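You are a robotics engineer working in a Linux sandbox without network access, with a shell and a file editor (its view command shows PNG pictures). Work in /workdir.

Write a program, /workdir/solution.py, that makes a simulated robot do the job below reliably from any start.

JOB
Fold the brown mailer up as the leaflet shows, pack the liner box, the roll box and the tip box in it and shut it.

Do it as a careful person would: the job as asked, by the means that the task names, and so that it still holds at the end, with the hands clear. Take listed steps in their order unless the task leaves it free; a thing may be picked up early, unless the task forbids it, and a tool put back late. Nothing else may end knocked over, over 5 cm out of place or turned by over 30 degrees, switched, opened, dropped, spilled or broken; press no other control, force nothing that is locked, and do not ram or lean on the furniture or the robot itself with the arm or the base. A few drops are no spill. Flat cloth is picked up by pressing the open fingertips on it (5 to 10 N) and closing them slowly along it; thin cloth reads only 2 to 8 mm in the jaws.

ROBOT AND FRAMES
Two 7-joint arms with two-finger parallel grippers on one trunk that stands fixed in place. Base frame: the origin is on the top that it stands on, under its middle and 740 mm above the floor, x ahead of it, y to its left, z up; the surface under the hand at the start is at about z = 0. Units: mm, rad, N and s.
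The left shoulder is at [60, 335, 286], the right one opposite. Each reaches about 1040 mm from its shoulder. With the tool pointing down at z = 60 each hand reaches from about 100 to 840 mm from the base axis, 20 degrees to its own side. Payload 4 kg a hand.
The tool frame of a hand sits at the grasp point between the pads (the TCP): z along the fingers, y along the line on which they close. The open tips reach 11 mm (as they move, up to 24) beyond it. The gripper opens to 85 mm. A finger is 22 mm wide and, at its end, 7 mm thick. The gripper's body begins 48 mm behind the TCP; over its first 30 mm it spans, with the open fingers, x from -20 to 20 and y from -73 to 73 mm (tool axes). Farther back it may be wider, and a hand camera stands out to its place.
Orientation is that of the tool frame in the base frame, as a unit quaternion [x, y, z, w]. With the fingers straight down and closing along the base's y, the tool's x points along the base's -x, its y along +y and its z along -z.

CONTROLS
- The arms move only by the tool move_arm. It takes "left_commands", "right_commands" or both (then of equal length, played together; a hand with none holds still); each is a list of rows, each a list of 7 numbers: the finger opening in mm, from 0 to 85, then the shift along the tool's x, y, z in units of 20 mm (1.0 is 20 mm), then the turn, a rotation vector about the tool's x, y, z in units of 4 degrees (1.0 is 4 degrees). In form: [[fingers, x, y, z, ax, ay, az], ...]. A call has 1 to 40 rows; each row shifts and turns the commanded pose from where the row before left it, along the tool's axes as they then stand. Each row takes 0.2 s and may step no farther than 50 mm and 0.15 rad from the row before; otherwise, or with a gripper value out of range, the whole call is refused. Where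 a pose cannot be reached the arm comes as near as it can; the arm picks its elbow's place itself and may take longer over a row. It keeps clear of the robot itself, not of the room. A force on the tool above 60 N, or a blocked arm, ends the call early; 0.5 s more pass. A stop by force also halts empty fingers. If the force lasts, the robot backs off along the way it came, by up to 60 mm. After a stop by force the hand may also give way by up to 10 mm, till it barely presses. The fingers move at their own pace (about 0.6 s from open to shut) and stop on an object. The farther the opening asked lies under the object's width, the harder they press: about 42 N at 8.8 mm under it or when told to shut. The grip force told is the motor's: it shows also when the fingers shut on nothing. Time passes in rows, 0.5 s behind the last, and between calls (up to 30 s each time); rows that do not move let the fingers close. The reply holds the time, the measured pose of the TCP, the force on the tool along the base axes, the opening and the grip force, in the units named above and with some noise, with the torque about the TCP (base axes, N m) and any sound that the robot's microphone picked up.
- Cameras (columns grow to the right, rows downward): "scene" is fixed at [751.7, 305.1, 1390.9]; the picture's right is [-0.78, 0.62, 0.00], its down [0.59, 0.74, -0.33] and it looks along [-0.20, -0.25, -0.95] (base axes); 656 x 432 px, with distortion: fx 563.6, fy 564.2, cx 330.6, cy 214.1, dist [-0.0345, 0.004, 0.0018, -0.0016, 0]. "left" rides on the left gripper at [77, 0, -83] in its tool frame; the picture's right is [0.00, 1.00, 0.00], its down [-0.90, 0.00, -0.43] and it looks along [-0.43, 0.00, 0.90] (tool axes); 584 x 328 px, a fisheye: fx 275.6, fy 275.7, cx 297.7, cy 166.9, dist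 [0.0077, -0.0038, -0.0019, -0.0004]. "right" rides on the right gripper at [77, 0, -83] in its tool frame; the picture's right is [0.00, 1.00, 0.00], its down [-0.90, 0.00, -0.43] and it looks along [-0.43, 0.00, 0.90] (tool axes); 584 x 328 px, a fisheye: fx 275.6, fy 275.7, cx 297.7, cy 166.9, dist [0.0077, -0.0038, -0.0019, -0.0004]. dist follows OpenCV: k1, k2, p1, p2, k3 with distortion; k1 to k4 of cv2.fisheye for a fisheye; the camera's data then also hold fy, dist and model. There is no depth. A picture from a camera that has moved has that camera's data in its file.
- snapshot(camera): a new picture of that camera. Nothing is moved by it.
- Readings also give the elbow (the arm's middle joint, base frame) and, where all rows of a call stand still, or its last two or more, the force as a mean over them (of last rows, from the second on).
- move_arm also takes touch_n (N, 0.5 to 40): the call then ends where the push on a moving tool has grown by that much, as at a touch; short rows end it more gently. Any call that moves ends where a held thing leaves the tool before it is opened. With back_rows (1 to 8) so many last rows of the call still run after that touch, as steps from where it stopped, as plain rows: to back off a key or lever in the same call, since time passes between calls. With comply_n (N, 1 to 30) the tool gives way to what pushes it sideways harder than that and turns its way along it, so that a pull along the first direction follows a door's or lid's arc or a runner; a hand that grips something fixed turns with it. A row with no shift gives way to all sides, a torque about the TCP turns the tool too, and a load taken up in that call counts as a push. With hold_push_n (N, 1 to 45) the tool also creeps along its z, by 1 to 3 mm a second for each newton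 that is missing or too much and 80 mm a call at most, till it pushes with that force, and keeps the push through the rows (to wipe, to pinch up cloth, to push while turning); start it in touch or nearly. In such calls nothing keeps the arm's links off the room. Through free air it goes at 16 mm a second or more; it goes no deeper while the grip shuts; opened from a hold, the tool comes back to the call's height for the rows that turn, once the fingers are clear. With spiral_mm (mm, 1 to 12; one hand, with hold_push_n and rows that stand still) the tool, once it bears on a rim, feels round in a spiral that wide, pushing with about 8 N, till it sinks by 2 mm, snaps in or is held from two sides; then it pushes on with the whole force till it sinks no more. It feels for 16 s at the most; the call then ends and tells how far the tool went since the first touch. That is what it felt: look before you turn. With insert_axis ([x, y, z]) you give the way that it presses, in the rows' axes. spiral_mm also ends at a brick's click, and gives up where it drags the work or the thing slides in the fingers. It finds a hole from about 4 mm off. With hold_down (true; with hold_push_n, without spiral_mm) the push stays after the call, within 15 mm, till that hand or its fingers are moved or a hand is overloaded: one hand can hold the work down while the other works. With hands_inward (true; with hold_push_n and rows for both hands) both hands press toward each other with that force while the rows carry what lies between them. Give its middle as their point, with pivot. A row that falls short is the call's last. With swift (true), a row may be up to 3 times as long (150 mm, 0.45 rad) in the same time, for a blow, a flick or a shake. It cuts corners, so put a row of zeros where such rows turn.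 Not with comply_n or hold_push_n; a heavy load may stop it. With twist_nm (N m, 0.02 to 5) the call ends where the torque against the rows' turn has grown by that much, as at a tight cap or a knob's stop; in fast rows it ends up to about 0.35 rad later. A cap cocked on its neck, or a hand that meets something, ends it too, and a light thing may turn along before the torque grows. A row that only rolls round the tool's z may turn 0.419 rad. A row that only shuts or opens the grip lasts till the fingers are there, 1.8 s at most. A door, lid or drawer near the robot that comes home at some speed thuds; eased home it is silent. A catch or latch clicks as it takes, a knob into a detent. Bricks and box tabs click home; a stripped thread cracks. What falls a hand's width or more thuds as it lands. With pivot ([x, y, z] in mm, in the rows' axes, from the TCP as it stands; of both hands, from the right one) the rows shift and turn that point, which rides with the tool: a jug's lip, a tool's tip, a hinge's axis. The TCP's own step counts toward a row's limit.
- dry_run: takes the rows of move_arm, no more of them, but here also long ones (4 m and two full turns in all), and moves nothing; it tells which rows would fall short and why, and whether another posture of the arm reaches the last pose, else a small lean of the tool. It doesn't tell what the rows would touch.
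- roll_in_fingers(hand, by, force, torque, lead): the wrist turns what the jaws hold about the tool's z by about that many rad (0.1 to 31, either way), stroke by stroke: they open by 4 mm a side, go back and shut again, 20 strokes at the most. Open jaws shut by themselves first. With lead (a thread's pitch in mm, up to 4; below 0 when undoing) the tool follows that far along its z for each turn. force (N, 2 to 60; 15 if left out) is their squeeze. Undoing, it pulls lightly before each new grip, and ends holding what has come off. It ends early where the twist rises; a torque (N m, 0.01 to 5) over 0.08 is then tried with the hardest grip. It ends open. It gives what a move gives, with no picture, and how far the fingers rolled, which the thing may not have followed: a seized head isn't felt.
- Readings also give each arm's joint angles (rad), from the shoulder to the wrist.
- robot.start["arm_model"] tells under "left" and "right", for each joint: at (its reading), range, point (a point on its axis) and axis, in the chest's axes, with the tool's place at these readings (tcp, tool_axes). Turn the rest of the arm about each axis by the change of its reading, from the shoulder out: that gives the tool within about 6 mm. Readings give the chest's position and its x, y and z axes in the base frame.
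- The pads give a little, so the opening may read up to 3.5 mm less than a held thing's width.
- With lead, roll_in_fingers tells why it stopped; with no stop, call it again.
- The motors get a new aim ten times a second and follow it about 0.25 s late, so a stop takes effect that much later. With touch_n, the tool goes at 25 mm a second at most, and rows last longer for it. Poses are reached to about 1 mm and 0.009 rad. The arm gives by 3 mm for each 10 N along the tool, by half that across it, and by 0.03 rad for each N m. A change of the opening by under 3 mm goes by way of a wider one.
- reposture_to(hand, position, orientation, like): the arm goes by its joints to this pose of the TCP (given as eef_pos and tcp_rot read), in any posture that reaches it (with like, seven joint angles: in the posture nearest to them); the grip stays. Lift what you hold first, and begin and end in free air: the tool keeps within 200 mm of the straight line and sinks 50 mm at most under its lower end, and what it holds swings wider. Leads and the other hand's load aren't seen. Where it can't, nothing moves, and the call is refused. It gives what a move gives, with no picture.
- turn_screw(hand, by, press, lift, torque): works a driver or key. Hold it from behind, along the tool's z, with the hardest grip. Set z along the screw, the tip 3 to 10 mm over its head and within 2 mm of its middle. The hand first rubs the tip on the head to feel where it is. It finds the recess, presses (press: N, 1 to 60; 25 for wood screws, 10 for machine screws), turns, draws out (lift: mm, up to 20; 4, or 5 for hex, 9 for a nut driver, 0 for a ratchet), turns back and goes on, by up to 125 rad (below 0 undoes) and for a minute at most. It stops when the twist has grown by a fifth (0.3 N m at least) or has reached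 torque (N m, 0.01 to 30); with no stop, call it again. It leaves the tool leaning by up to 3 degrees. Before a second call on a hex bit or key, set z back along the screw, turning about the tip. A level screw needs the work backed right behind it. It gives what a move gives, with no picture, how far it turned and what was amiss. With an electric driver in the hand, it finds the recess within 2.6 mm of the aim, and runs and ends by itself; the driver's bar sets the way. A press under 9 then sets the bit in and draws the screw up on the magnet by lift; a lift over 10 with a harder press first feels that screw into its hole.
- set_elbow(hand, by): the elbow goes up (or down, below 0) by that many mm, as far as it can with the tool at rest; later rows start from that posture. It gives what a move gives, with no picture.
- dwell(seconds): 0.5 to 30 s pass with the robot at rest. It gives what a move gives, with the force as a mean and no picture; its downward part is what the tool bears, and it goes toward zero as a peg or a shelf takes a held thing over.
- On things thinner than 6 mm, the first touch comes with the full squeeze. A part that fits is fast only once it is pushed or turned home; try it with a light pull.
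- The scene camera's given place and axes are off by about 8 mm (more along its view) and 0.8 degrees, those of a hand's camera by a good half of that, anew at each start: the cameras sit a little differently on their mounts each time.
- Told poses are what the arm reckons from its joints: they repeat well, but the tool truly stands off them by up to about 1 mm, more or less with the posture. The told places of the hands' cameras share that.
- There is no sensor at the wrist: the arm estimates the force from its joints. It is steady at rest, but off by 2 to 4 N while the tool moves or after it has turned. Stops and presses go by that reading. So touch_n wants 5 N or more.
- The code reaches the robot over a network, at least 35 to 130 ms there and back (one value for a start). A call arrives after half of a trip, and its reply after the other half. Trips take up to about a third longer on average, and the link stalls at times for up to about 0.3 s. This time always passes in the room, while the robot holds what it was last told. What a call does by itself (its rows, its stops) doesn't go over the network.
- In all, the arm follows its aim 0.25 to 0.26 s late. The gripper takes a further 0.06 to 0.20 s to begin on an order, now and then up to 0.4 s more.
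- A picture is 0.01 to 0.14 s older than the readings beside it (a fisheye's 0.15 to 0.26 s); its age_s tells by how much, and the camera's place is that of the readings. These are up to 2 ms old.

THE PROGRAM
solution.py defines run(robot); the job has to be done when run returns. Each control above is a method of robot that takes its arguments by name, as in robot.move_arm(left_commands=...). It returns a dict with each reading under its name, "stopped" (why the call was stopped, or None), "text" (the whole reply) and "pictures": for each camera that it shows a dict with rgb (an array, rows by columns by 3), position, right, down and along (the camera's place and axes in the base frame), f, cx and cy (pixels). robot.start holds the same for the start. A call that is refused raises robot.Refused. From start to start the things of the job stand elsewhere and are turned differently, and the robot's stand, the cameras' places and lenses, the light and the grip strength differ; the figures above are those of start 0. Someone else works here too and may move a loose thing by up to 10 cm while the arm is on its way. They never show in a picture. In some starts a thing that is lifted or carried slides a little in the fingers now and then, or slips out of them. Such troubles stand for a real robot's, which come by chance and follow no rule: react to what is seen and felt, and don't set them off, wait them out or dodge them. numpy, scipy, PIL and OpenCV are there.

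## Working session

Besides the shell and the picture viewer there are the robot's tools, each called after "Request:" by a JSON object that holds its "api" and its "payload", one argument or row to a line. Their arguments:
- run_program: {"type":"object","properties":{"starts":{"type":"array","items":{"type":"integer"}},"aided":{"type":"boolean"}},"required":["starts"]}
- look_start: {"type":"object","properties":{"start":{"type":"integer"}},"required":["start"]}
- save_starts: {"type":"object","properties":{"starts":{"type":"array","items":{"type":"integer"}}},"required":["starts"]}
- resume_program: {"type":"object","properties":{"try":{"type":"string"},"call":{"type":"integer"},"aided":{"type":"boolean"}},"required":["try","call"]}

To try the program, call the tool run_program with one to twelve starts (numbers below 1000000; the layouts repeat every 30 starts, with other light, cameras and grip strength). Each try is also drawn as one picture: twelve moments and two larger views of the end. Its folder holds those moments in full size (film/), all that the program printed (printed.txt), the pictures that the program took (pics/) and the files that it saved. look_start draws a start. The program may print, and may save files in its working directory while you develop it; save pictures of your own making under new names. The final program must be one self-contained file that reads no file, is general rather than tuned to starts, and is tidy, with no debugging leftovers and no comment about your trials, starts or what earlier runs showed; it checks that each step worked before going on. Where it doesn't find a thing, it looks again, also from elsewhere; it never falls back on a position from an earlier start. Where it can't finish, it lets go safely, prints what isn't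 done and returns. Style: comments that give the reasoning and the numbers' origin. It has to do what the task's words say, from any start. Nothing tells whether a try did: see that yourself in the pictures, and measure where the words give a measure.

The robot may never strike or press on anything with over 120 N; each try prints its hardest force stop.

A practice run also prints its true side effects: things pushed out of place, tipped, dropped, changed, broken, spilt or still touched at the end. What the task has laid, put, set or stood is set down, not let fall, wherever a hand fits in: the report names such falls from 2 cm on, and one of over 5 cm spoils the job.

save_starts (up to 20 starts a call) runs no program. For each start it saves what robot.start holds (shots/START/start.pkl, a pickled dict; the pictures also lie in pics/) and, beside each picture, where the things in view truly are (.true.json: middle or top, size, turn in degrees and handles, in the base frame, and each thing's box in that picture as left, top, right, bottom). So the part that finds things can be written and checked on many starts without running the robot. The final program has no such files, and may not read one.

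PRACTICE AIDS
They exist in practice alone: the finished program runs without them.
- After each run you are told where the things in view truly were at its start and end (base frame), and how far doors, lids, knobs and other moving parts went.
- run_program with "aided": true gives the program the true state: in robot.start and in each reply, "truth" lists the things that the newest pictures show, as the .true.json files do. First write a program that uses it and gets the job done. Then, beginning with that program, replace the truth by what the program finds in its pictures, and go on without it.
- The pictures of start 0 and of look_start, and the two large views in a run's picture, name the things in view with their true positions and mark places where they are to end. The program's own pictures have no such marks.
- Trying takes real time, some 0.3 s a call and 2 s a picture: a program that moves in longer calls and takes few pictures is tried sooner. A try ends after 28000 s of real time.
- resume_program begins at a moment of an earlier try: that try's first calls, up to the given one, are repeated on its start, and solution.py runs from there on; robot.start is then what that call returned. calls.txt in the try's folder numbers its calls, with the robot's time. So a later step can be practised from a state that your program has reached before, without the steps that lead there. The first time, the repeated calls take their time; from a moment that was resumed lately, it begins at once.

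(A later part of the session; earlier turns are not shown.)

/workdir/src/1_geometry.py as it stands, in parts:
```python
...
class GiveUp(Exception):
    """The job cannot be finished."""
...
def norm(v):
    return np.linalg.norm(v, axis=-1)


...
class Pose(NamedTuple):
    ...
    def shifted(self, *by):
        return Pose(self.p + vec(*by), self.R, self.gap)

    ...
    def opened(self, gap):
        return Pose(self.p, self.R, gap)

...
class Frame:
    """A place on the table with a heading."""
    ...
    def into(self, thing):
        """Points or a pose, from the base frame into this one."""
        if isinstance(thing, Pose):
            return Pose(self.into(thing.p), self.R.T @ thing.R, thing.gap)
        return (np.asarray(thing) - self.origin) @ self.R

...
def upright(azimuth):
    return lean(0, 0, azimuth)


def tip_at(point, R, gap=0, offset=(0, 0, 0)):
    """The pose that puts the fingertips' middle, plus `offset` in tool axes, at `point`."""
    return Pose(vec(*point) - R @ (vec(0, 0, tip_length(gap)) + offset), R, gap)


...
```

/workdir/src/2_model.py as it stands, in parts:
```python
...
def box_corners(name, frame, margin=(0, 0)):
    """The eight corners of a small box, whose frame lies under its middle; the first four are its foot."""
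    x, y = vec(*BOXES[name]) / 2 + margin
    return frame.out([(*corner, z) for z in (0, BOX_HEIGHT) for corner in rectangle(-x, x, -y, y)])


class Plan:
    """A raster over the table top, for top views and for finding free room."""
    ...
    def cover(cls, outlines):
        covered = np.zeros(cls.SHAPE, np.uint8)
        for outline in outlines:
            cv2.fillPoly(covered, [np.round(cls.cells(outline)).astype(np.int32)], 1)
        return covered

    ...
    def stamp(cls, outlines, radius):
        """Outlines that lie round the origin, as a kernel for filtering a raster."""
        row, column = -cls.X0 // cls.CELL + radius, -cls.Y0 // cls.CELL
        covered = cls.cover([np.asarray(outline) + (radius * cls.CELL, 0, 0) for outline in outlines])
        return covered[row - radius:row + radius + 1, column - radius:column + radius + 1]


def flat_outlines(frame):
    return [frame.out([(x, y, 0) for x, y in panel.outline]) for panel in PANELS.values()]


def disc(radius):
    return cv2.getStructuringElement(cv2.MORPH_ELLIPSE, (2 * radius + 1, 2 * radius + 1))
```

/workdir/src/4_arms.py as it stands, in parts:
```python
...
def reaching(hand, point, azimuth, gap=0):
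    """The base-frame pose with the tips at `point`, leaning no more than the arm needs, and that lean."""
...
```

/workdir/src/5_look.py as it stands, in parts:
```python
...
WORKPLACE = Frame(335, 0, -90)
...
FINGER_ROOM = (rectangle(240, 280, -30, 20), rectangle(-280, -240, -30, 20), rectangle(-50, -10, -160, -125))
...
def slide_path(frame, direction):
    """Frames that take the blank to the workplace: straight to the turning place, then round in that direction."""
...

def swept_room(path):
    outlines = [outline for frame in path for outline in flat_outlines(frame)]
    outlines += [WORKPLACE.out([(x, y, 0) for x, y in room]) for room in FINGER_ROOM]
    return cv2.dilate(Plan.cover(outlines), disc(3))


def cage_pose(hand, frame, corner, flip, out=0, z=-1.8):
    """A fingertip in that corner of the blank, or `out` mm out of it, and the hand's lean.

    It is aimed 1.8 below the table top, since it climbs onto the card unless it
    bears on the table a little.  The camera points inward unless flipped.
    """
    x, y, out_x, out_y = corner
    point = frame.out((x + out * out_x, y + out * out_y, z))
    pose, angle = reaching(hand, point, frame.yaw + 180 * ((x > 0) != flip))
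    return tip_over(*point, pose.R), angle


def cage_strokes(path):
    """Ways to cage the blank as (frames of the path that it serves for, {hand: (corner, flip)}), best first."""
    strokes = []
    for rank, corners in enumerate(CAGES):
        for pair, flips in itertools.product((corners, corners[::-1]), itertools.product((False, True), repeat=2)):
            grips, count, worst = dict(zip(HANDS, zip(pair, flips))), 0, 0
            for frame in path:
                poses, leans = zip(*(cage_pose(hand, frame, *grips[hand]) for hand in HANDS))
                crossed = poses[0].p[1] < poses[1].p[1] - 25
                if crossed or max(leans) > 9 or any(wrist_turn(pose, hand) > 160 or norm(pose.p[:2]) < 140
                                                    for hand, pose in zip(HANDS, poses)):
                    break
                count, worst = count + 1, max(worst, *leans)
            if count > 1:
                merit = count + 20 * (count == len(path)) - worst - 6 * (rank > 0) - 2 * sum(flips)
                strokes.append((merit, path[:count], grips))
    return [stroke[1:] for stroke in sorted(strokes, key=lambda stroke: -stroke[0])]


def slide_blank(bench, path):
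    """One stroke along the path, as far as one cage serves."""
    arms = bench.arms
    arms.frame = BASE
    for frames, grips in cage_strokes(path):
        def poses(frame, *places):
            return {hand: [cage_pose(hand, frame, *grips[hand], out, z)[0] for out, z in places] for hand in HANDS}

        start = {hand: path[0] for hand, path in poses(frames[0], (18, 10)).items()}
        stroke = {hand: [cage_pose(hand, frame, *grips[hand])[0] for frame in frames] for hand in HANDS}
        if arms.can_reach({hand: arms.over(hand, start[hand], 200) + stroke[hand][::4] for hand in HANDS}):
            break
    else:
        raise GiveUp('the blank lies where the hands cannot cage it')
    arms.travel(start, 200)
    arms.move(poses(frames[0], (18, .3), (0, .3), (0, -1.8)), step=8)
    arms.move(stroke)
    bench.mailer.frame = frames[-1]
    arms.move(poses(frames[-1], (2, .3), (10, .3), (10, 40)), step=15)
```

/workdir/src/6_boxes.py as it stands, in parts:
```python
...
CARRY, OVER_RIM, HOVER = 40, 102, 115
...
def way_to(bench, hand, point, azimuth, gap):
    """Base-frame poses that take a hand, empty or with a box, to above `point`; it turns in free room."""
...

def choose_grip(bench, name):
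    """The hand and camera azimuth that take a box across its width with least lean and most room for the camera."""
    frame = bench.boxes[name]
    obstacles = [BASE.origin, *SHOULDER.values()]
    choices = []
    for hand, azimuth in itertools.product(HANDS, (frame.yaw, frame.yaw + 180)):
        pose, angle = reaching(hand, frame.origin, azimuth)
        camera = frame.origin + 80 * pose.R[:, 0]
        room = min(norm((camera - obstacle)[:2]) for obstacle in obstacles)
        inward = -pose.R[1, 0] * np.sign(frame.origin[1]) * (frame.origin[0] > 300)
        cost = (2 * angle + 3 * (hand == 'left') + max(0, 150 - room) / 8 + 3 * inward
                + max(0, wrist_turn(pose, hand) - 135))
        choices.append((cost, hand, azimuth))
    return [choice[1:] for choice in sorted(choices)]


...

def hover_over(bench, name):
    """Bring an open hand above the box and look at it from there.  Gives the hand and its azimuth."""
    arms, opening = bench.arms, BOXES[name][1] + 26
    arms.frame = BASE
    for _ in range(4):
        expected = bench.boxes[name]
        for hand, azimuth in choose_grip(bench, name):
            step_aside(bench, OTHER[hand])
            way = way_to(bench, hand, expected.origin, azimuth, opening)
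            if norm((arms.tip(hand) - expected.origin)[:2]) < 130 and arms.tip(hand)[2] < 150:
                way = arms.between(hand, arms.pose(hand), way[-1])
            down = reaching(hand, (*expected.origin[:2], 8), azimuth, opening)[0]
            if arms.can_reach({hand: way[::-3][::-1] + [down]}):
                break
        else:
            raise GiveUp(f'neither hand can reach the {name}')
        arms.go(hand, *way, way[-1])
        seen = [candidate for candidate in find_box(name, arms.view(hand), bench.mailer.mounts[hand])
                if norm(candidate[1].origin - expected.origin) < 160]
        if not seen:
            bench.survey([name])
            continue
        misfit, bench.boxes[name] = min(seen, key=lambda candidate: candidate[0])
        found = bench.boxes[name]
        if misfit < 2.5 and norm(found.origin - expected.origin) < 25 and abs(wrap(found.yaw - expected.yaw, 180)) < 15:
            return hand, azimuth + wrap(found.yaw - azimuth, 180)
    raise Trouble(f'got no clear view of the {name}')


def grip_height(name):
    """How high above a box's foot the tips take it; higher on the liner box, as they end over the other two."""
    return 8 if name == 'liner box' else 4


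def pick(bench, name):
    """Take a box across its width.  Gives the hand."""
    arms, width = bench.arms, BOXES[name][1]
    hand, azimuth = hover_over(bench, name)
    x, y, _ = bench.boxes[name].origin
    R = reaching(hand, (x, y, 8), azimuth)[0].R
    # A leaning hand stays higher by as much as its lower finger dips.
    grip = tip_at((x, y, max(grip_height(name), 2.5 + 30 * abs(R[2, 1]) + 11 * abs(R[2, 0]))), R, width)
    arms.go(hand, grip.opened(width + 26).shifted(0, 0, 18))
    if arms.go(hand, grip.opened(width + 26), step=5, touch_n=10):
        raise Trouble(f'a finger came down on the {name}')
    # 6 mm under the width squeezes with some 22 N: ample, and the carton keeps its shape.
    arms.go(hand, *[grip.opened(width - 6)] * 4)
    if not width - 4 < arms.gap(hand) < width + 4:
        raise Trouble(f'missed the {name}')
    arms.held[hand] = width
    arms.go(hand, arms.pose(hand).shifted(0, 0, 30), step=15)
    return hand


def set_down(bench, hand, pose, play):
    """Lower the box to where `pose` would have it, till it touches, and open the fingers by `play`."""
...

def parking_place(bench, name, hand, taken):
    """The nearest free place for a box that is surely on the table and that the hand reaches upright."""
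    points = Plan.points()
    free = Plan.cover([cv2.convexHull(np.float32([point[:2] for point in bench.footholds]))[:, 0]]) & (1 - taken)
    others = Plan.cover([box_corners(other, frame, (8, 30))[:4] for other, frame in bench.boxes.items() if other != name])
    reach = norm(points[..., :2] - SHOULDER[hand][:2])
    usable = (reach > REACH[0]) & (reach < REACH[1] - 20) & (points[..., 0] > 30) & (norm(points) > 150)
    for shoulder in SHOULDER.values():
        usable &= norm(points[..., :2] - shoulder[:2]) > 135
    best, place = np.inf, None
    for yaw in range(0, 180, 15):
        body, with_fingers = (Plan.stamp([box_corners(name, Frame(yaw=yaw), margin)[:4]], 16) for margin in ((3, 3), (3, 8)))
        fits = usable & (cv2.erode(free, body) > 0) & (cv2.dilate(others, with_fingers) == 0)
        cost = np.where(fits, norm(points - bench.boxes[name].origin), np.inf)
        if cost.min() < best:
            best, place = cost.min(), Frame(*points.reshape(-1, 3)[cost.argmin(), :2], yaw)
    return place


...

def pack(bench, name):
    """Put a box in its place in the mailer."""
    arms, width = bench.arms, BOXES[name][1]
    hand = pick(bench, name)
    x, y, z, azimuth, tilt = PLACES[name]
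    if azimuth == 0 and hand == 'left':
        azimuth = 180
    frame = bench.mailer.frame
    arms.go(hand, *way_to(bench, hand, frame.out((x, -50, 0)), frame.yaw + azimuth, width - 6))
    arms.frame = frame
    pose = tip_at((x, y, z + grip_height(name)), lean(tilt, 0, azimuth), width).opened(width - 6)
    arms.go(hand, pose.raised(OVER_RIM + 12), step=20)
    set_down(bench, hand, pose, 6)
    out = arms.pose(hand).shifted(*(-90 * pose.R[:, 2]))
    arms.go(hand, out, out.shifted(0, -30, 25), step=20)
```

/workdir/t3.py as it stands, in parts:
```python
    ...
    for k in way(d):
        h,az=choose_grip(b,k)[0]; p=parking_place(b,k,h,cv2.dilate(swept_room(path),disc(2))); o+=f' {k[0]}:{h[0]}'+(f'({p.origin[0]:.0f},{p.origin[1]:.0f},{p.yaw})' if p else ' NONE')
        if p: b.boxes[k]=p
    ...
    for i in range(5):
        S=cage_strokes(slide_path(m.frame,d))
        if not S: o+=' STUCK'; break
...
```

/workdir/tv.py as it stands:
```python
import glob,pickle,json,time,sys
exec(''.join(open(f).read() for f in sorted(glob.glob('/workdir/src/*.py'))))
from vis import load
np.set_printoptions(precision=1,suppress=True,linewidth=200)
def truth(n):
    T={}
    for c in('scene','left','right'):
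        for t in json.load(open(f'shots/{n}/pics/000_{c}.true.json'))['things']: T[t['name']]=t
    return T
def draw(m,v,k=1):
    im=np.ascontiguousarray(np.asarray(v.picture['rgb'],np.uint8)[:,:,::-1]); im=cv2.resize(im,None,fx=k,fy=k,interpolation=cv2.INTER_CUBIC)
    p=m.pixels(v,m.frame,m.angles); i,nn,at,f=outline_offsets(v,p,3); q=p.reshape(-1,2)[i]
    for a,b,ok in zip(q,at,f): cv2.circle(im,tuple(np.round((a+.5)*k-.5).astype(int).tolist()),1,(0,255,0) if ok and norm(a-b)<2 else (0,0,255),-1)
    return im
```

View /workdir/v/a.png

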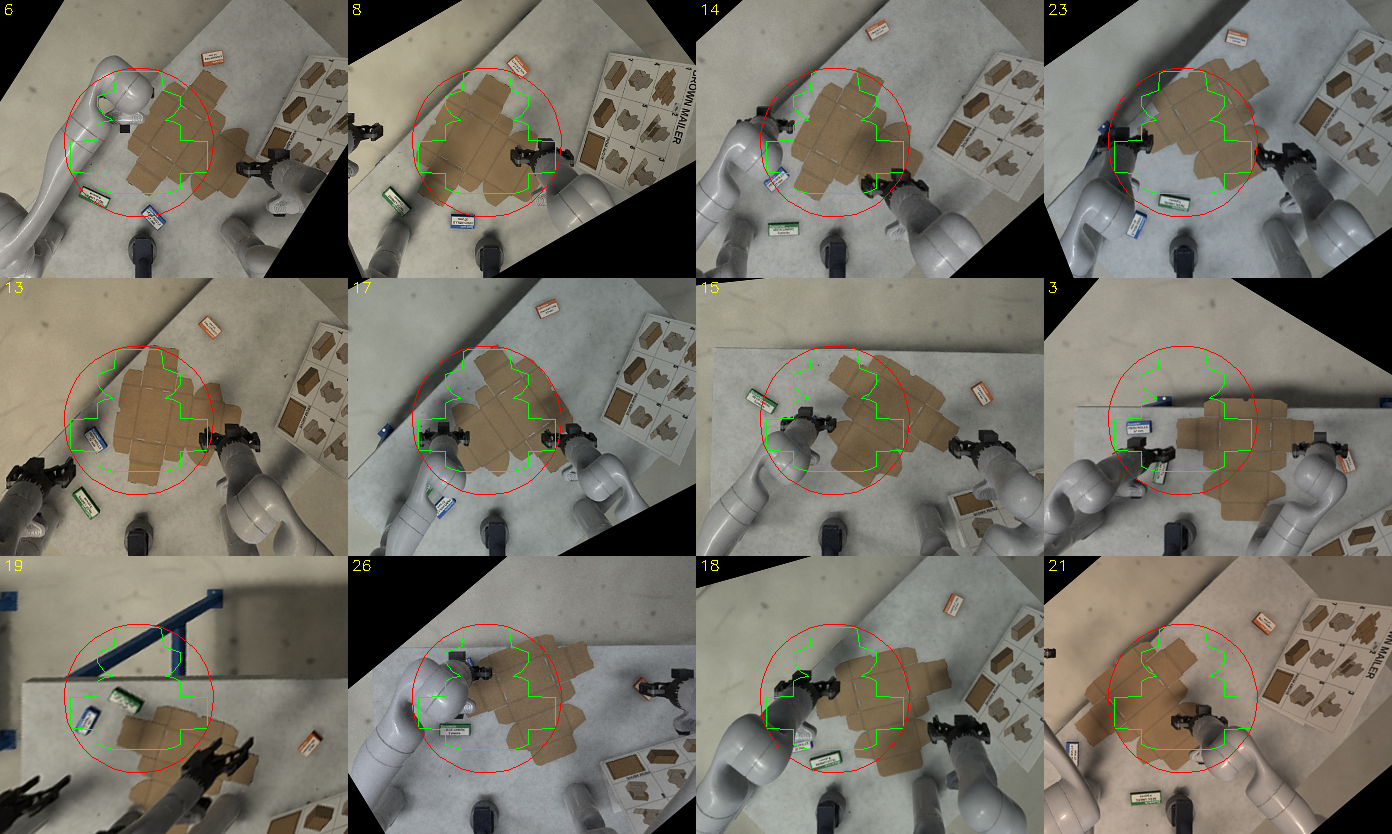

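```bash
cd /workdir; python - <<'E'
s=open('src/6_boxes.py').read()
s=s.replace('''def choose_grip(bench, name):
    """The hand and camera azimuth that take a box across its width with least lean and most room for the camera."""''','''def choose_grip(bench, name, hands=HANDS):
    """Hands and camera azimuths that take a box across its width; first those with least lean and most room for the camera."""''')
s=s.replace("for hand, azimuth in itertools.product(HANDS, (frame.yaw, frame.yaw + 180)):","for hand, azimuth in itertools.product(hands, (frame.yaw, frame.yaw + 180)):")
s=s.replace("def hover_over(bench, name):","def hover_over(bench, name, hands):")
s=s.replace("for hand, azimuth in choose_grip(bench, name):\n            step_aside","for hand, azimuth in choose_grip(bench, name, hands):\n            step_aside")
s=s.replace("def pick(bench, name):","def pick(bench, name, hands=HANDS):").replace("hover_over(bench, name)\n","hover_over(bench, name, hands)\n")
a=s.index("def parking_place"); b=s.index("def pack(")
s=s[:a]+'''def parking_place(bench, name, taken):
    """A hand that reaches the box, and the nearest free place for it that is surely on the table and within that hand's reach."""
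    points, origin = Plan.points(), bench.boxes[name].origin
    free = Plan.cover([cv2.convexHull(np.float32([point[:2] for point in bench.footholds]))[:, 0]]) & (1 - taken)
    others = Plan.cover([box_corners(other, frame, (8, 26))[:4] for other, frame in bench.boxes.items() if other != name])
    reach = {hand: norm(points[..., :2] - SHOULDER[hand][:2]) for hand in HANDS}
    # The hand needs this much room from the mast and from the arms' own columns.
    roomy = (points[..., 0] > 30) & (norm(points) > 150) & (np.minimum(*reach.values()) > 135)
    choices = []
    for yaw in range(0, 180, 15):
        body, with_fingers = (Plan.stamp([box_corners(name, Frame(yaw=yaw), margin)[:4]], 16) for margin in ((3, 3), (3, 8)))
        fits = roomy & (cv2.erode(free, body) > 0) & (cv2.dilate(others, with_fingers) == 0)
        for hand in HANDS:
            tilt = reaching(hand, origin, 0)[1]
            cost = np.where(fits & (REACH[0] < reach[hand]) & (reach[hand] < REACH[1] - 20), norm(points - origin), np.inf)
            if tilt < 16 and np.isfinite(cost.min()):
                choices.append((cost.min() + 25 * tilt, hand, Frame(*points.reshape(-1, 3)[cost.argmin(), :2], yaw)))
    if not choices:
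        raise GiveUp(f'there is no free place for the {name}')
    return min(choices, key=lambda choice: choice[0])[1:]


def park(bench, name, taken):
    """Move a box out of the room that the blank will sweep."""
    arms, width = bench.arms, BOXES[name][1]
    hand, place = parking_place(bench, name, taken)
    pick(bench, name, (hand,))
    bench.boxes[name] = place
    azimuth = choose_grip(bench, name, (hand,))[0][1]
    arms.go(hand, *way_to(bench, hand, place.origin, azimuth, width - 6))
    pose = tip_at(place.out((0, 0, grip_height(name))), upright(azimuth), width)
    set_down(bench, hand, pose.opened(width - 6), 14)
    arms.go(hand, arms.pose(hand).shifted(0, 0, HOVER))


'''+s[b:]
open('src/6_boxes.py','w').write(s)
s=open('src/5_look.py').read()
a=s.index("def swept_room"); b=s.index("def cage_pose")
s=s[:a]+'''def swept_room(path):
    """The table that the blank and the fingertips need on that path, with 15 to spare except where it sets out."""
    outlines = [outline for frame in path[min(2, len(path) - 1):] for outline in flat_outlines(frame)]
    outlines += [WORKPLACE.out([(x, y, 0) for x, y in room]) for room in FINGER_ROOM]
    return cv2.dilate(Plan.cover(outlines), disc(3)) | Plan.cover(flat_outlines(path[0]) + flat_outlines(path[1]))


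'''+s[b:]
s=s.replace('''def cage_strokes(path):''','''def cage_strokes(path, boxes):''')
s=s.replace('''            grips, count, worst = dict(zip(HANDS, zip(pair, flips))), 0, 0
''','''            grips, count, worst = dict(zip(HANDS, zip(pair, flips))), 0, 0
            tips = [cage_pose(hand, path[0], *grips[hand], out=18)[0].tip for hand in HANDS]
            if any(np.all(np.abs(frame.into(tip)[:2]) < vec(*BOXES[name]) / 2 + 18)
                   for tip in tips for name, frame in boxes.items()):
                continue
''')
s=s.replace("in cage_strokes(path):","in cage_strokes(path, bench.boxes):")
open('src/5_look.py','w').write(s)
s=open('t3.py').read()
s=s.replace("h,az=choose_grip(b,k)[0]; p=parking_place(b,k,h,cv2.dilate(swept_room(path),disc(2)));","""
        try: h,p=parking_place(b,k,cv2.dilate(swept_room(path),disc(2)))
        except GiveUp: h,p='-',None
        pass;""").replace("cage_strokes(slide_path(m.frame,d))","cage_strokes(slide_path(m.frame,d),b.boxes)")
open('t3.py','w').write(s)
E
python t3.py
```

```text
0 dir1 r:r(200,290,165) l:r(125,180,60) | (-124, 134.5)->181 l0 (124, 134.5)->270 l0 | r:r0 t:r4 l:r0 0.3s
1 dir1 r:r(170,240,45) l:r(100,140,60) | (-124, 134.5)->182 l0 (124, 134.5)->270 l0 | r:r0 t:r0 l:r0 0.4s
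2 dir1 l:r(215,305,165) | (-124, 134.5)->181 l0 (124, 134.5)->270 l0 | r:r0 t:r0 l:r0 0.2s
3 dir-1 r:r(175,240,45) l:r(105,145,60) | (-161.5, -68.5)->-15 l0 (124, 134.5)->-90 l0 | r:r0 t:r0 l:r0 0.4s
4 dir1 | (161.5, 68.5)f->270 l0 | r:r0 t:r0 l:r0 0.1s
5 dir1 r:r(175,240,45) l:r(95,130,60) | (-124, 134.5)->186 l0 (124, 134.5)->270 l0 | r:r0 t:r0 l:r0 0.3s
6 dir1 r:l(90,-125,105) l:r(145,205,45) | (-124, 134.5)->183 l0 (124, 134.5)->270 l0 | r:l0 t:r0 l:r0 0.3s
7 dir1 r:r(90,125,60) l:r(185,265,15) | (-124, 134.5)->183 l0 (124, 134.5)->270 l0 | r:r0 t:r0 l:r0 0.3s
8 dir1 r:r(90,125,60) t:r(135,215,60) | (-124, 134.5)->184 l0 (124, 134.5)->270 l0 | r:r0 t:r0 l:r0 0.3s
9 dir1 r:r(140,220,60) | (-124, 134.5)->182 l0 (124, 134.5)->270 l0 | r:r0 t:r0 l:r0 0.2s
10 dir-1 | (-124, 134.5)->-6 l0 (124, 134.5)->-90 l0 | r:r0 t:r0 l:r0 0.1s
11 dir1 l:r(120,200,45) | (-124, 134.5)->183 l0 (124, 134.5)->270 l0 | r:r0 t:r6 l:r0 0.2s
12 dir1 r:l(90,-125,120) l:r(155,215,45) | (-124, 134.5)->182 l0 (124, 134.5)->270 l0 | r:l0 t:r0 l:r0 0.4s
13 dir1 r:l(90,-125,105) | (161.5, 68.5)f->270 l0 | r:l0 t:r0 l:r0 0.2s
14 dir1 r:r(170,245,30) | (-124, 134.5)->182 l0 (124, 134.5)->270 l0 | r:r0 t:r6 l:r0 0.2s
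15 dir-1 r:r(225,280,30) l:r(135,205,45) | (-124, 134.5)->-6 l3 (124, 134.5)->-90 l0 | r:r0 t:r0 l:r0 0.3s
16 dir1 r:r(90,125,75) | (161.5, 68.5)f->270 l0 | r:r0 t:r0 l:r0 0.2s
17 dir-1 l:r(650,-180,60) | (-124, 134.5)->-6 l0 (124, 134.5)->-90 l0 | r:r0 t:r4 l:r0 0.2s
18 dir1 r:r(125,185,60) l:l(50,-145,90) | (-124, 134.5)->182 l0 (124, 134.5)->270 l0 | r:r0 t:r0 l:l0 0.4s
19 dir-1 r:r(175,240,45) l:r(100,155,45) | (-161.5, -68.5)->-16 l8 (124, 134.5)->-90 l0 | r:r0 t:r0 l:r0 0.4s
20 dir1 r:r(165,200,165) | (124, 134.5)->-90 l0 | r:r0 t:r0 l:r0 0.2s
21 dir1 | (-124, 134.5)->183 l3 (124, 134.5)->270 l0 | r:r3 t:r0 l:r0 0.1s
22 dir1 l:r(205,285,150) | (161.5, 68.5)f->270 l0 | r:r0 t:r0 l:r0 0.2s
23 dir1 l:l(90,-125,105) | (-124, 134.5)->183 l0 (124, 134.5)->270 l0 | r:r0 t:r0 l:l0 0.2s
24 dir1 r:r(115,180,45) | (-124, 134.5)->186 l0 (124, 134.5)->270 l0 | r:r0 t:r0 l:r0 0.2s
25 dir1 l:r(110,155,60) | (-124, 134.5)->182 l0 (124, 134.5)->270 l0 | r:r0 t:r0 l:r0 0.2s
26 dir1 r:r(175,240,45) l:r(100,140,60) | (-124, 134.5)->186 l0 (124, 134.5)->270 l0 | r:r0 t:r0 l:r0 0.3s
27 dir1 l:r(195,240,135) | (124, 134.5)->-90 l0 | r:r0 t:r0 l:r0 0.2s
28 dir1 l:r(95,130,60) | (-124, 134.5)->183 l0 (124, 134.5)->270 l0 | r:r0 t:r0 l:r0 0.2s
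29 dir1 r:r(100,185,165) | (161.5, 68.5)f->270 l0 | r:r0 t:r0 l:r0 0.2s
```

```bash
cd /workdir; echo "def run(robot): dev(robot, last=0)" > stub.py; ./mk stub.py; cat > lg <<'E'
#!/bin/bash
# lg [prefix] : logs of the last run (all starts)
cd /workdir/runs
p=${1:-$(ls | tail -1 | cut -c1-3)}
for d in $p*; do echo "##### $d"; cat $d/log.txt | sed -E 's/ +/ /g; s/\[ /[/g; s/ \]/]/g' | grep -v '^| *$'; done
E
```

```text
(no output)
```

Request:
{"api": "run_program", "payload": {
  "starts": [3,19,8,6],
  "aided": true
}}

```text
start 3: the program ran to its end; ended at 65 s after 27 calls; force stops 0; side effects: none; picture: runs/041_start3/film.png
truly, at the start (base frame, mm): brown mailer middle [354.0, -222.0, 2.0], turned 89.0 degrees; liner box middle [233.0, 77.0, 8.0], turned -12.0 degrees; brown mailer inside top [350.0, -222.0, 3.0], turned 89.0 degrees; roll box middle [379.0, 158.0, 8.0], turned -86.0 degrees; tip box middle [261.0, -588.0, 8.0], turned 21.0 degrees; brown mailer right wall top middle [356.0, -49.0, 2.0], turned to 0.0 degrees (shut 90.0, open 0.0); brown mailer right inner wall middle [356.0, -11.0, 2.0], turned to 0.0 degrees (shut 90.0, open 0.0); brown mailer right outer wall middle [355.0, -88.0, 2.0], turned to -0.0 degrees (shut 90.0, open 0.0); brown mailer left inner wall middle [352.0, -433.0, 2.0], turned to 0.0 degrees (shut 90.0, open 0.0); brown mailer right front ear middle [448.0, -102.0, 2.0], turned to -0.0 degrees (shut 90.0, open 0.0); brown mailer left wall top middle [352.0, -395.0, 2.0], turned to 0.0 degrees (shut 90.0, open 0.0); brown mailer right back ear middle [262.0, -100.0, 2.0], turned to 0.0 degrees (shut 90.0, open 0.0); brown mailer left outer wall middle [353.0, -356.0, 2.0], turned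 to -0.0 degrees (shut 90.0, open 0.0); brown mailer left front ear middle [446.0, -344.0, 2.0], turned to -0.0 degrees (shut 90.0, open 0.0); brown mailer left back ear middle [260.0, -342.0, 2.0], turned to 0.0 degrees (shut 90.0, open 0.0); brown mailer front wall middle [448.0, -223.0, 2.0], turned to -0.0 degrees (shut 90.0, open 0.0)
truly, at the end (base frame, mm): brown mailer middle [354.0, -222.0, 2.0], turned 89.0 degrees; liner box middle [233.0, 77.0, 8.0], turned -12.0 degrees; brown mailer inside top [350.0, -222.0, 3.0], turned 89.0 degrees; roll box middle [325.0, 208.0, 8.0], turned -85.0 degrees; tip box middle [261.0, -588.0, 8.0], turned 21.0 degrees; brown mailer right inner wall middle [356.0, -11.0, 2.0], turned to 0.0 degrees (shut 90.0, open 0.0); brown mailer right wall top middle [356.0, -49.0, 2.0], turned to 0.0 degrees (shut 90.0, open 0.0); brown mailer right outer wall middle [355.0, -88.0, 2.0], turned to -0.0 degrees (shut 90.0, open 0.0); brown mailer right front ear middle [448.0, -102.0, 2.0], turned to -0.0 degrees (shut 90.0, open 0.0); brown mailer right back ear middle [262.0, -100.0, 2.0], turned to 0.0 degrees (shut 90.0, open 0.0); brown mailer right lid wing middle [168.0, -107.0, 2.0], turned to 0.0 degrees (shut 90.0, open 0.0); brown mailer front wall middle [448.0, -223.0, 2.0], turned to -0.0 degrees (shut 90.0, open 0.0); brown mailer back wall middle [259.0, -221.0, 2.0], turned to -0.0 degrees (shut 90.0, open 0.0); brown mailer lid middle [166.0, -220.0, 2.0], turned to -0.0 degrees (shut 90.0, open 0.0)
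truly, parts that move: brown mailer right wall top turns from 90 (shut) to 0 (open) degrees: 0 at the start, 0 to 0 on the way, 0 at the end; brown mailer right inner wall turns from 90 (shut) to 0 (open) degrees: 0 at the start, 0 to 0 on the way, 0 at the end; brown mailer right outer wall turns from 90 (shut) to 0 (open) degrees: -0 at the start, -0 to -0 on the way, -0 at the end; brown mailer left inner wall turns from 90 (shut) to 0 (open) degrees: 0 at the start, 0 to 0 on the way, 0 at the end; brown mailer right front ear turns from 90 (shut) to 0 (open) degrees: -0 at the start, -0 to -0 on the way, -0 at the end; brown mailer left wall top turns from 90 (shut) to 0 (open) degrees: 0 at the start, 0 to 0 on the way, 0 at the end; brown mailer right back ear turns from 90 (shut) to 0 (open) degrees: 0 at the start, 0 to 0 on the way, 0 at the end; brown mailer left outer wall turns from 90 (shut) to 0 (open) degrees: -0 at the start, -0 to -0 on the way, -0 at the end

start 19: the program ran to its end; ended at 144 s after 59 calls; force stops 0; side effects: none; picture: runs/041_start19/film.png
truly, at the start (base frame, mm): brown mailer middle [257.0, -190.0, 2.0], turned 72.0 degrees; liner box middle [440.0, 20.0, 8.0], turned -120.0 degrees; brown mailer inside top [253.0, -189.0, 3.0], turned 72.0 degrees; roll box middle [372.0, 153.0, 8.0], turned -29.0 degrees; tip box middle [280.0, -626.0, 8.0], turned -42.0 degrees; brown mailer right inner wall middle [321.0, 11.0, 2.0], turned to 0.0 degrees (shut 90.0, open 0.0); brown mailer right wall top middle [309.0, -25.0, 2.0], turned to 0.0 degrees (shut 90.0, open 0.0); brown mailer right front ear middle [382.0, -102.0, 2.0], turned to -0.0 degrees (shut 90.0, open 0.0); brown mailer right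 outer wall middle [298.0, -62.0, 2.0], turned to -0.0 degrees (shut 90.0, open 0.0); brown mailer right back ear middle [205.0, -46.0, 2.0], turned to 0.0 degrees (shut 90.0, open 0.0); brown mailer front wall middle [347.0, -218.0, 2.0], turned to 0.0 degrees (shut 90.0, open 0.0); brown mailer back wall middle [167.0, -161.0, 2.0], turned to -0.0 degrees (shut 90.0, open 0.0); brown mailer right lid wing middle [113.0, -25.0, 2.0], turned to 0.0 degrees (shut 90.0, open 0.0); brown mailer left front ear middle [309.0, -334.0, 2.0], turned to -0.0 degrees (shut 90.0, open 0.0); brown mailer lid middle [78.0, -133.0, 2.0], turned to -0.0 degrees (shut 90.0, open 0.0); brown mailer left outer wall middle [216.0, -317.0, 2.0], turned to -0.0 degrees (shut 90.0, open 0.0)
truly, at the end (base frame, mm): brown mailer middle [334.0, -3.0, 2.0], turned -89.0 degrees; liner box middle [101.0, 154.0, 8.0], turned -135.0 degrees; brown mailer inside top [338.0, -2.0, 3.0], turned -89.0 degrees; roll box middle [479.0, 288.0, 8.0], turned -44.0 degrees; tip box middle [280.0, -626.0, 8.0], turned -42.0 degrees; brown mailer left outer wall middle [331.0, 131.0, 2.0], turned to 0.0 degrees (shut 90.0, open 0.0); brown mailer right outer wall middle [338.0, -137.0, 2.0], turned to -0.0 degrees (shut 90.0, open 0.0); brown mailer left wall top middle [330.0, 170.0, 2.0], turned to 0.1 degrees (shut 90.0, open 0.0); brown mailer right wall top middle [339.0, -175.0, 2.0], turned to 0.0 degrees (shut 90.0, open 0.0); brown mailer left inner wall middle [329.0, 208.0, 2.0], turned to 0.0 degrees (shut 90.0, open 0.0); brown mailer right inner wall middle [340.0, -214.0, 2.0], turned to 0.0 degrees (shut 90.0, open 0.0); brown mailer right front ear middle [244.0, -126.0, 2.0], turned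 to 0.0 degrees (shut 90.0, open 0.0); brown mailer left front ear middle [238.0, 116.0, 2.0], turned to 0.1 degrees (shut 90.0, open 0.0); brown mailer left back ear middle [425.0, 121.0, 2.0], turned to 0.1 degrees (shut 90.0, open 0.0); brown mailer right back ear middle [431.0, -122.0, 2.0], turned to -0.0 degrees (shut 90.0, open 0.0); brown mailer front wall middle [240.0, -5.0, 2.0], turned to 0.1 degrees (shut 90.0, open 0.0)
truly, parts that move: brown mailer right inner wall turns from 90 (shut) to 0 (open) degrees: 0 at the start, 0 to 0 on the way, 0 at the end; brown mailer right wall top turns from 90 (shut) to 0 (open) degrees: 0 at the start, 0 to 0 on the way, 0 at the end; brown mailer right front ear turns from 90 (shut) to 0 (open) degrees: -0 at the start, -0 to -0 on the way, 0 at the end; brown mailer right outer wall turns from 90 (shut) to 0 (open) degrees: -0 at the start, -0.1 to -0 on the way, -0 at the end; brown mailer right back ear turns from 90 (shut) to 0 (open) degrees: 0 at the start, 0 to 0 on the way, -0 at the end; brown mailer front wall turns from 90 (shut) to 0 (open) degrees: 0 at the start, 0 to 0.1 on the way, 0.1 at the end; brown mailer back wall turns from 90 (shut) to 0 (open) degrees: -0 at the start, -0 to -0 on the way, -0 at the end; brown mailer right lid wing turns from 90 (shut) to 0 (open) degrees: 0 at the start, 0 to 0 on the way, 0 at the end

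start 8: the program ran to its end; ended at 95 s after 44 calls; force stops 0; side effects: none; picture: runs/041_start8/film.png
truly, at the start (base frame, mm): brown mailer middle [395.0, 87.0, 2.0], turned 150.0 degrees; liner box middle [179.0, 329.0, 8.0], turned 44.0 degrees; brown mailer inside top [393.0, 84.0, 3.0], turned 150.0 degrees; roll box middle [108.0, 94.0, 8.0], turned 88.0 degrees; tip box middle [659.0, -103.0, 8.0], turned -139.0 degrees; brown mailer left back ear middle [452.0, -55.0, 2.0], turned to 0.0 degrees (shut 90.0, open 0.0); brown mailer left lid wing middle [398.0, -132.0, 2.0], turned to 0.0 degrees (shut 90.0, open 0.0); brown mailer left outer wall middle [510.0, 19.0, 2.0], turned to -0.0 degrees (shut 90.0, open 0.0); brown mailer left wall top middle [544.0, 0.0, 2.0], turned to 0.0 degrees (shut 90.0, open 0.0); brown mailer back wall middle [347.0, 6.0, 2.0], turned to -0.0 degrees (shut 90.0, open 0.0); brown mailer lid middle [300.0, -75.0, 2.0], turned to -0.0 degrees (shut 90.0, open 0.0); brown mailer left inner wall middle [577.0, -20.0, 2.0], turned to 0.0 degrees (shut 90.0, open 0.0); brown mailer front wall middle [443.0, 168.0, 2.0], turned to 0.0 degrees (shut 90.0, open 0.0); brown mailer tuck flap middle [255.0, -151.0, 2.0], turned to -0.0 degrees (shut 90.0, open 0.0); brown mailer right front ear middle [337.0, 229.0, 2.0], turned to -0.0 degrees (shut 90.0, open 0.0); brown mailer left front ear middle [547.0, 106.0, 2.0], turned to -0.0 degrees (shut 90.0, open 0.0)
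truly, at the end (base frame, mm): brown mailer middle [395.0, 87.0, 2.0], turned 150.0 degrees; liner box middle [179.0, 329.0, 8.0], turned 44.0 degrees; brown mailer inside top [393.0, 84.0, 3.0], turned 150.0 degrees; roll box middle [89.0, 125.0, 8.0], turned 60.0 degrees; tip box middle [591.0, -147.0, 8.0], turned -140.0 degrees; brown mailer left inner wall middle [577.0, -20.0, 2.0], turned to 0.0 degrees (shut 90.0, open 0.0); brown mailer left wall top middle [544.0, 0.0, 2.0], turned to 0.0 degrees (shut 90.0, open 0.0); brown mailer left outer wall middle [510.0, 19.0, 2.0], turned to -0.0 degrees (shut 90.0, open 0.0); brown mailer left back ear middle [452.0, -55.0, 2.0], turned to 0.0 degrees (shut 90.0, open 0.0); brown mailer left front ear middle [547.0, 106.0, 2.0], turned to -0.0 degrees (shut 90.0, open 0.0); brown mailer left lid wing middle [398.0, -132.0, 2.0], turned to 0.0 degrees (shut 90.0, open 0.0); brown mailer back wall middle [347.0, 6.0, 2.0], turned to -0.0 degrees (shut 90.0, open 0.0); brown mailer front wall middle [443.0, 168.0, 2.0], turned to 0.0 degrees (shut 90.0, open 0.0); brown mailer lid middle [300.0, -75.0, 2.0], turned to -0.0 degrees (shut 90.0, open 0.0); leaflet middle [482.0, -460.0, 133.0], turned 164.0 degrees; brown mailer tuck flap middle [255.0, -151.0, 2.0], turned to -0.0 degrees (shut 90.0, open 0.0)
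truly, parts that move: brown mailer left back ear turns from 90 (shut) to 0 (open) degrees: 0 at the start, 0 to 0 on the way, 0 at the end; brown mailer left lid wing turns from 90 (shut) to 0 (open) degrees: 0 at the start, 0 to 0 on the way, 0 at the end; brown mailer left outer wall turns from 90 (shut) to 0 (open) degrees: -0 at the start, -0 to -0 on the way, -0 at the end; brown mailer left wall top turns from 90 (shut) to 0 (open) degrees: 0 at the start, 0 to 0 on the way, 0 at the end; brown mailer back wall turns from 90 (shut) to 0 (open) degrees: -0 at the start, -0 to -0 on the way, -0 at the end; brown mailer lid turns from 90 (shut) to 0 (open) degrees: -0 at the start, -0 to -0 on the way, -0 at the end; brown mailer left inner wall turns from 90 (shut) to 0 (open) degrees: 0 at the start, 0 to 0 on the way, 0 at the end; brown mailer front wall turns from 90 (shut) to 0 (open) degrees: 0 at the start, 0 to 0 on the way, 0 at the end

start 6: the program ran to its end; ended at 155 s after 64 calls; force stops 0; side effects: none; picture: runs/041_start6/film.png
truly, at the start (base frame, mm): brown mailer middle [414.0, -127.0, 2.0], turned 145.0 degrees; liner box middle [183.0, 171.0, 8.0], turned 65.0 degrees; brown mailer inside top [412.0, -130.0, 3.0], turned 145.0 degrees; roll box middle [110.0, -41.0, 8.0], turned -137.0 degrees; tip box middle [682.0, -257.0, 8.0], turned 100.0 degrees; brown mailer front wall middle [469.0, -50.0, 2.0], turned to 0.0 degrees (shut 90.0, open 0.0); brown mailer lid middle [305.0, -279.0, 2.0], turned to -0.0 degrees (shut 90.0, open 0.0); brown mailer left lid wing middle [398.0, -345.0, 2.0], turned to 0.0 degrees (shut 90.0, open 0.0); brown mailer right front ear middle [369.0, 20.0, 2.0], turned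 to -0.0 degrees (shut 90.0, open 0.0); brown mailer left front ear middle [567.0, -121.0, 2.0], turned to -0.0 degrees (shut 90.0, open 0.0); brown mailer back wall middle [359.0, -204.0, 2.0], turned to -0.0 degrees (shut 90.0, open 0.0); brown mailer left back ear middle [459.0, -273.0, 2.0], turned to 0.0 degrees (shut 90.0, open 0.0); brown mailer tuck flap middle [254.0, -352.0, 2.0], turned to -0.0 degrees (shut 90.0, open 0.0); brown mailer right lid wing middle [213.0, -213.0, 2.0], turned to 0.0 degrees (shut 90.0, open 0.0); brown mailer right back ear middle [261.0, -132.0, 2.0], turned to 0.0 degrees (shut 90.0, open 0.0); brown mailer left outer wall middle [523.0, -204.0, 2.0], turned to -0.0 degrees (shut 90.0, open 0.0)
truly, at the end (base frame, mm): brown mailer middle [331.0, 7.0, 2.0], turned -91.0 degrees; liner box middle [146.0, 206.0, 8.0], turned 45.0 degrees; brown mailer inside top [335.0, 6.0, 4.0], turned -91.0 degrees; roll box middle [90.0, -126.0, 8.0], turned 105.0 degrees; tip box middle [682.0, -257.0, 8.0], turned 100.0 degrees; brown mailer left outer wall middle [334.0, 141.0, 2.0], turned to -0.1 degrees (shut 90.0, open 0.0); brown mailer right outer wall middle [328.0, -127.0, 2.0], turned to -0.1 degrees (shut 90.0, open 0.0); brown mailer right wall top middle [327.0, -166.0, 2.0], turned to 0.1 degrees (shut 90.0, open 0.0); brown mailer left wall top middle [335.0, 179.0, 2.0], turned to 0.0 degrees (shut 90.0, open 0.0); brown mailer right inner wall middle [326.0, -204.0, 2.0], turned to 0.0 degrees (shut 90.0, open 0.0); brown mailer left inner wall middle [336.0, 218.0, 2.0], turned to 0.0 degrees (shut 90.0, open 0.0); brown mailer left front ear middle [241.0, 130.0, 2.0], turned to 0.0 degrees (shut 90.0, open 0.0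); brown mailer right front ear middle [235.0, -112.0, 2.0], turned to 0.1 degrees (shut 90.0, open 0.0); brown mailer right back ear middle [421.0, -117.0, 2.0], turned to 0.1 degrees (shut 90.0, open 0.0); brown mailer left back ear middle [427.0, 126.0, 2.0], turned to -0.6 degrees (shut 90.0, open 0.0); brown mailer front wall middle [237.0, 9.0, 2.0], turned to 0.1 degrees (shut 90.0, open 0.0)
truly, parts that move: brown mailer front wall turns from 90 (shut) to 0 (open) degrees: 0 at the start, 0 to 0.1 on the way, 0.1 at the end; brown mailer lid turns from 90 (shut) to 0 (open) degrees: -0 at the start, -0 to 0.6 on the way, 0.6 at the end; brown mailer left lid wing turns from 90 (shut) to 0 (open) degrees: 0 at the start, -0.3 to 0 on the way, -0.3 at the end; brown mailer right front ear turns from 90 (shut) to 0 (open) degrees: -0 at the start, -0 to 0.1 on the way, 0.1 at the end; brown mailer left front ear turns from 90 (shut) to 0 (open) degrees: -0 at the start, -0 to -0 on the way, 0 at the end; brown mailer back wall turns from 90 (shut) to 0 (open) degrees: -0 at the start, -0.8 to -0 on the way, -0.8 at the end; brown mailer left back ear turns from 90 (shut) to 0 (open) degrees: 0 at the start, -0.6 to 0 on the way, -0.6 at the end; brown mailer tuck flap turns from 90 (shut) to 0 (open) degrees: -0 at the start, -0 to -0 on the way, 0 at the end
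```

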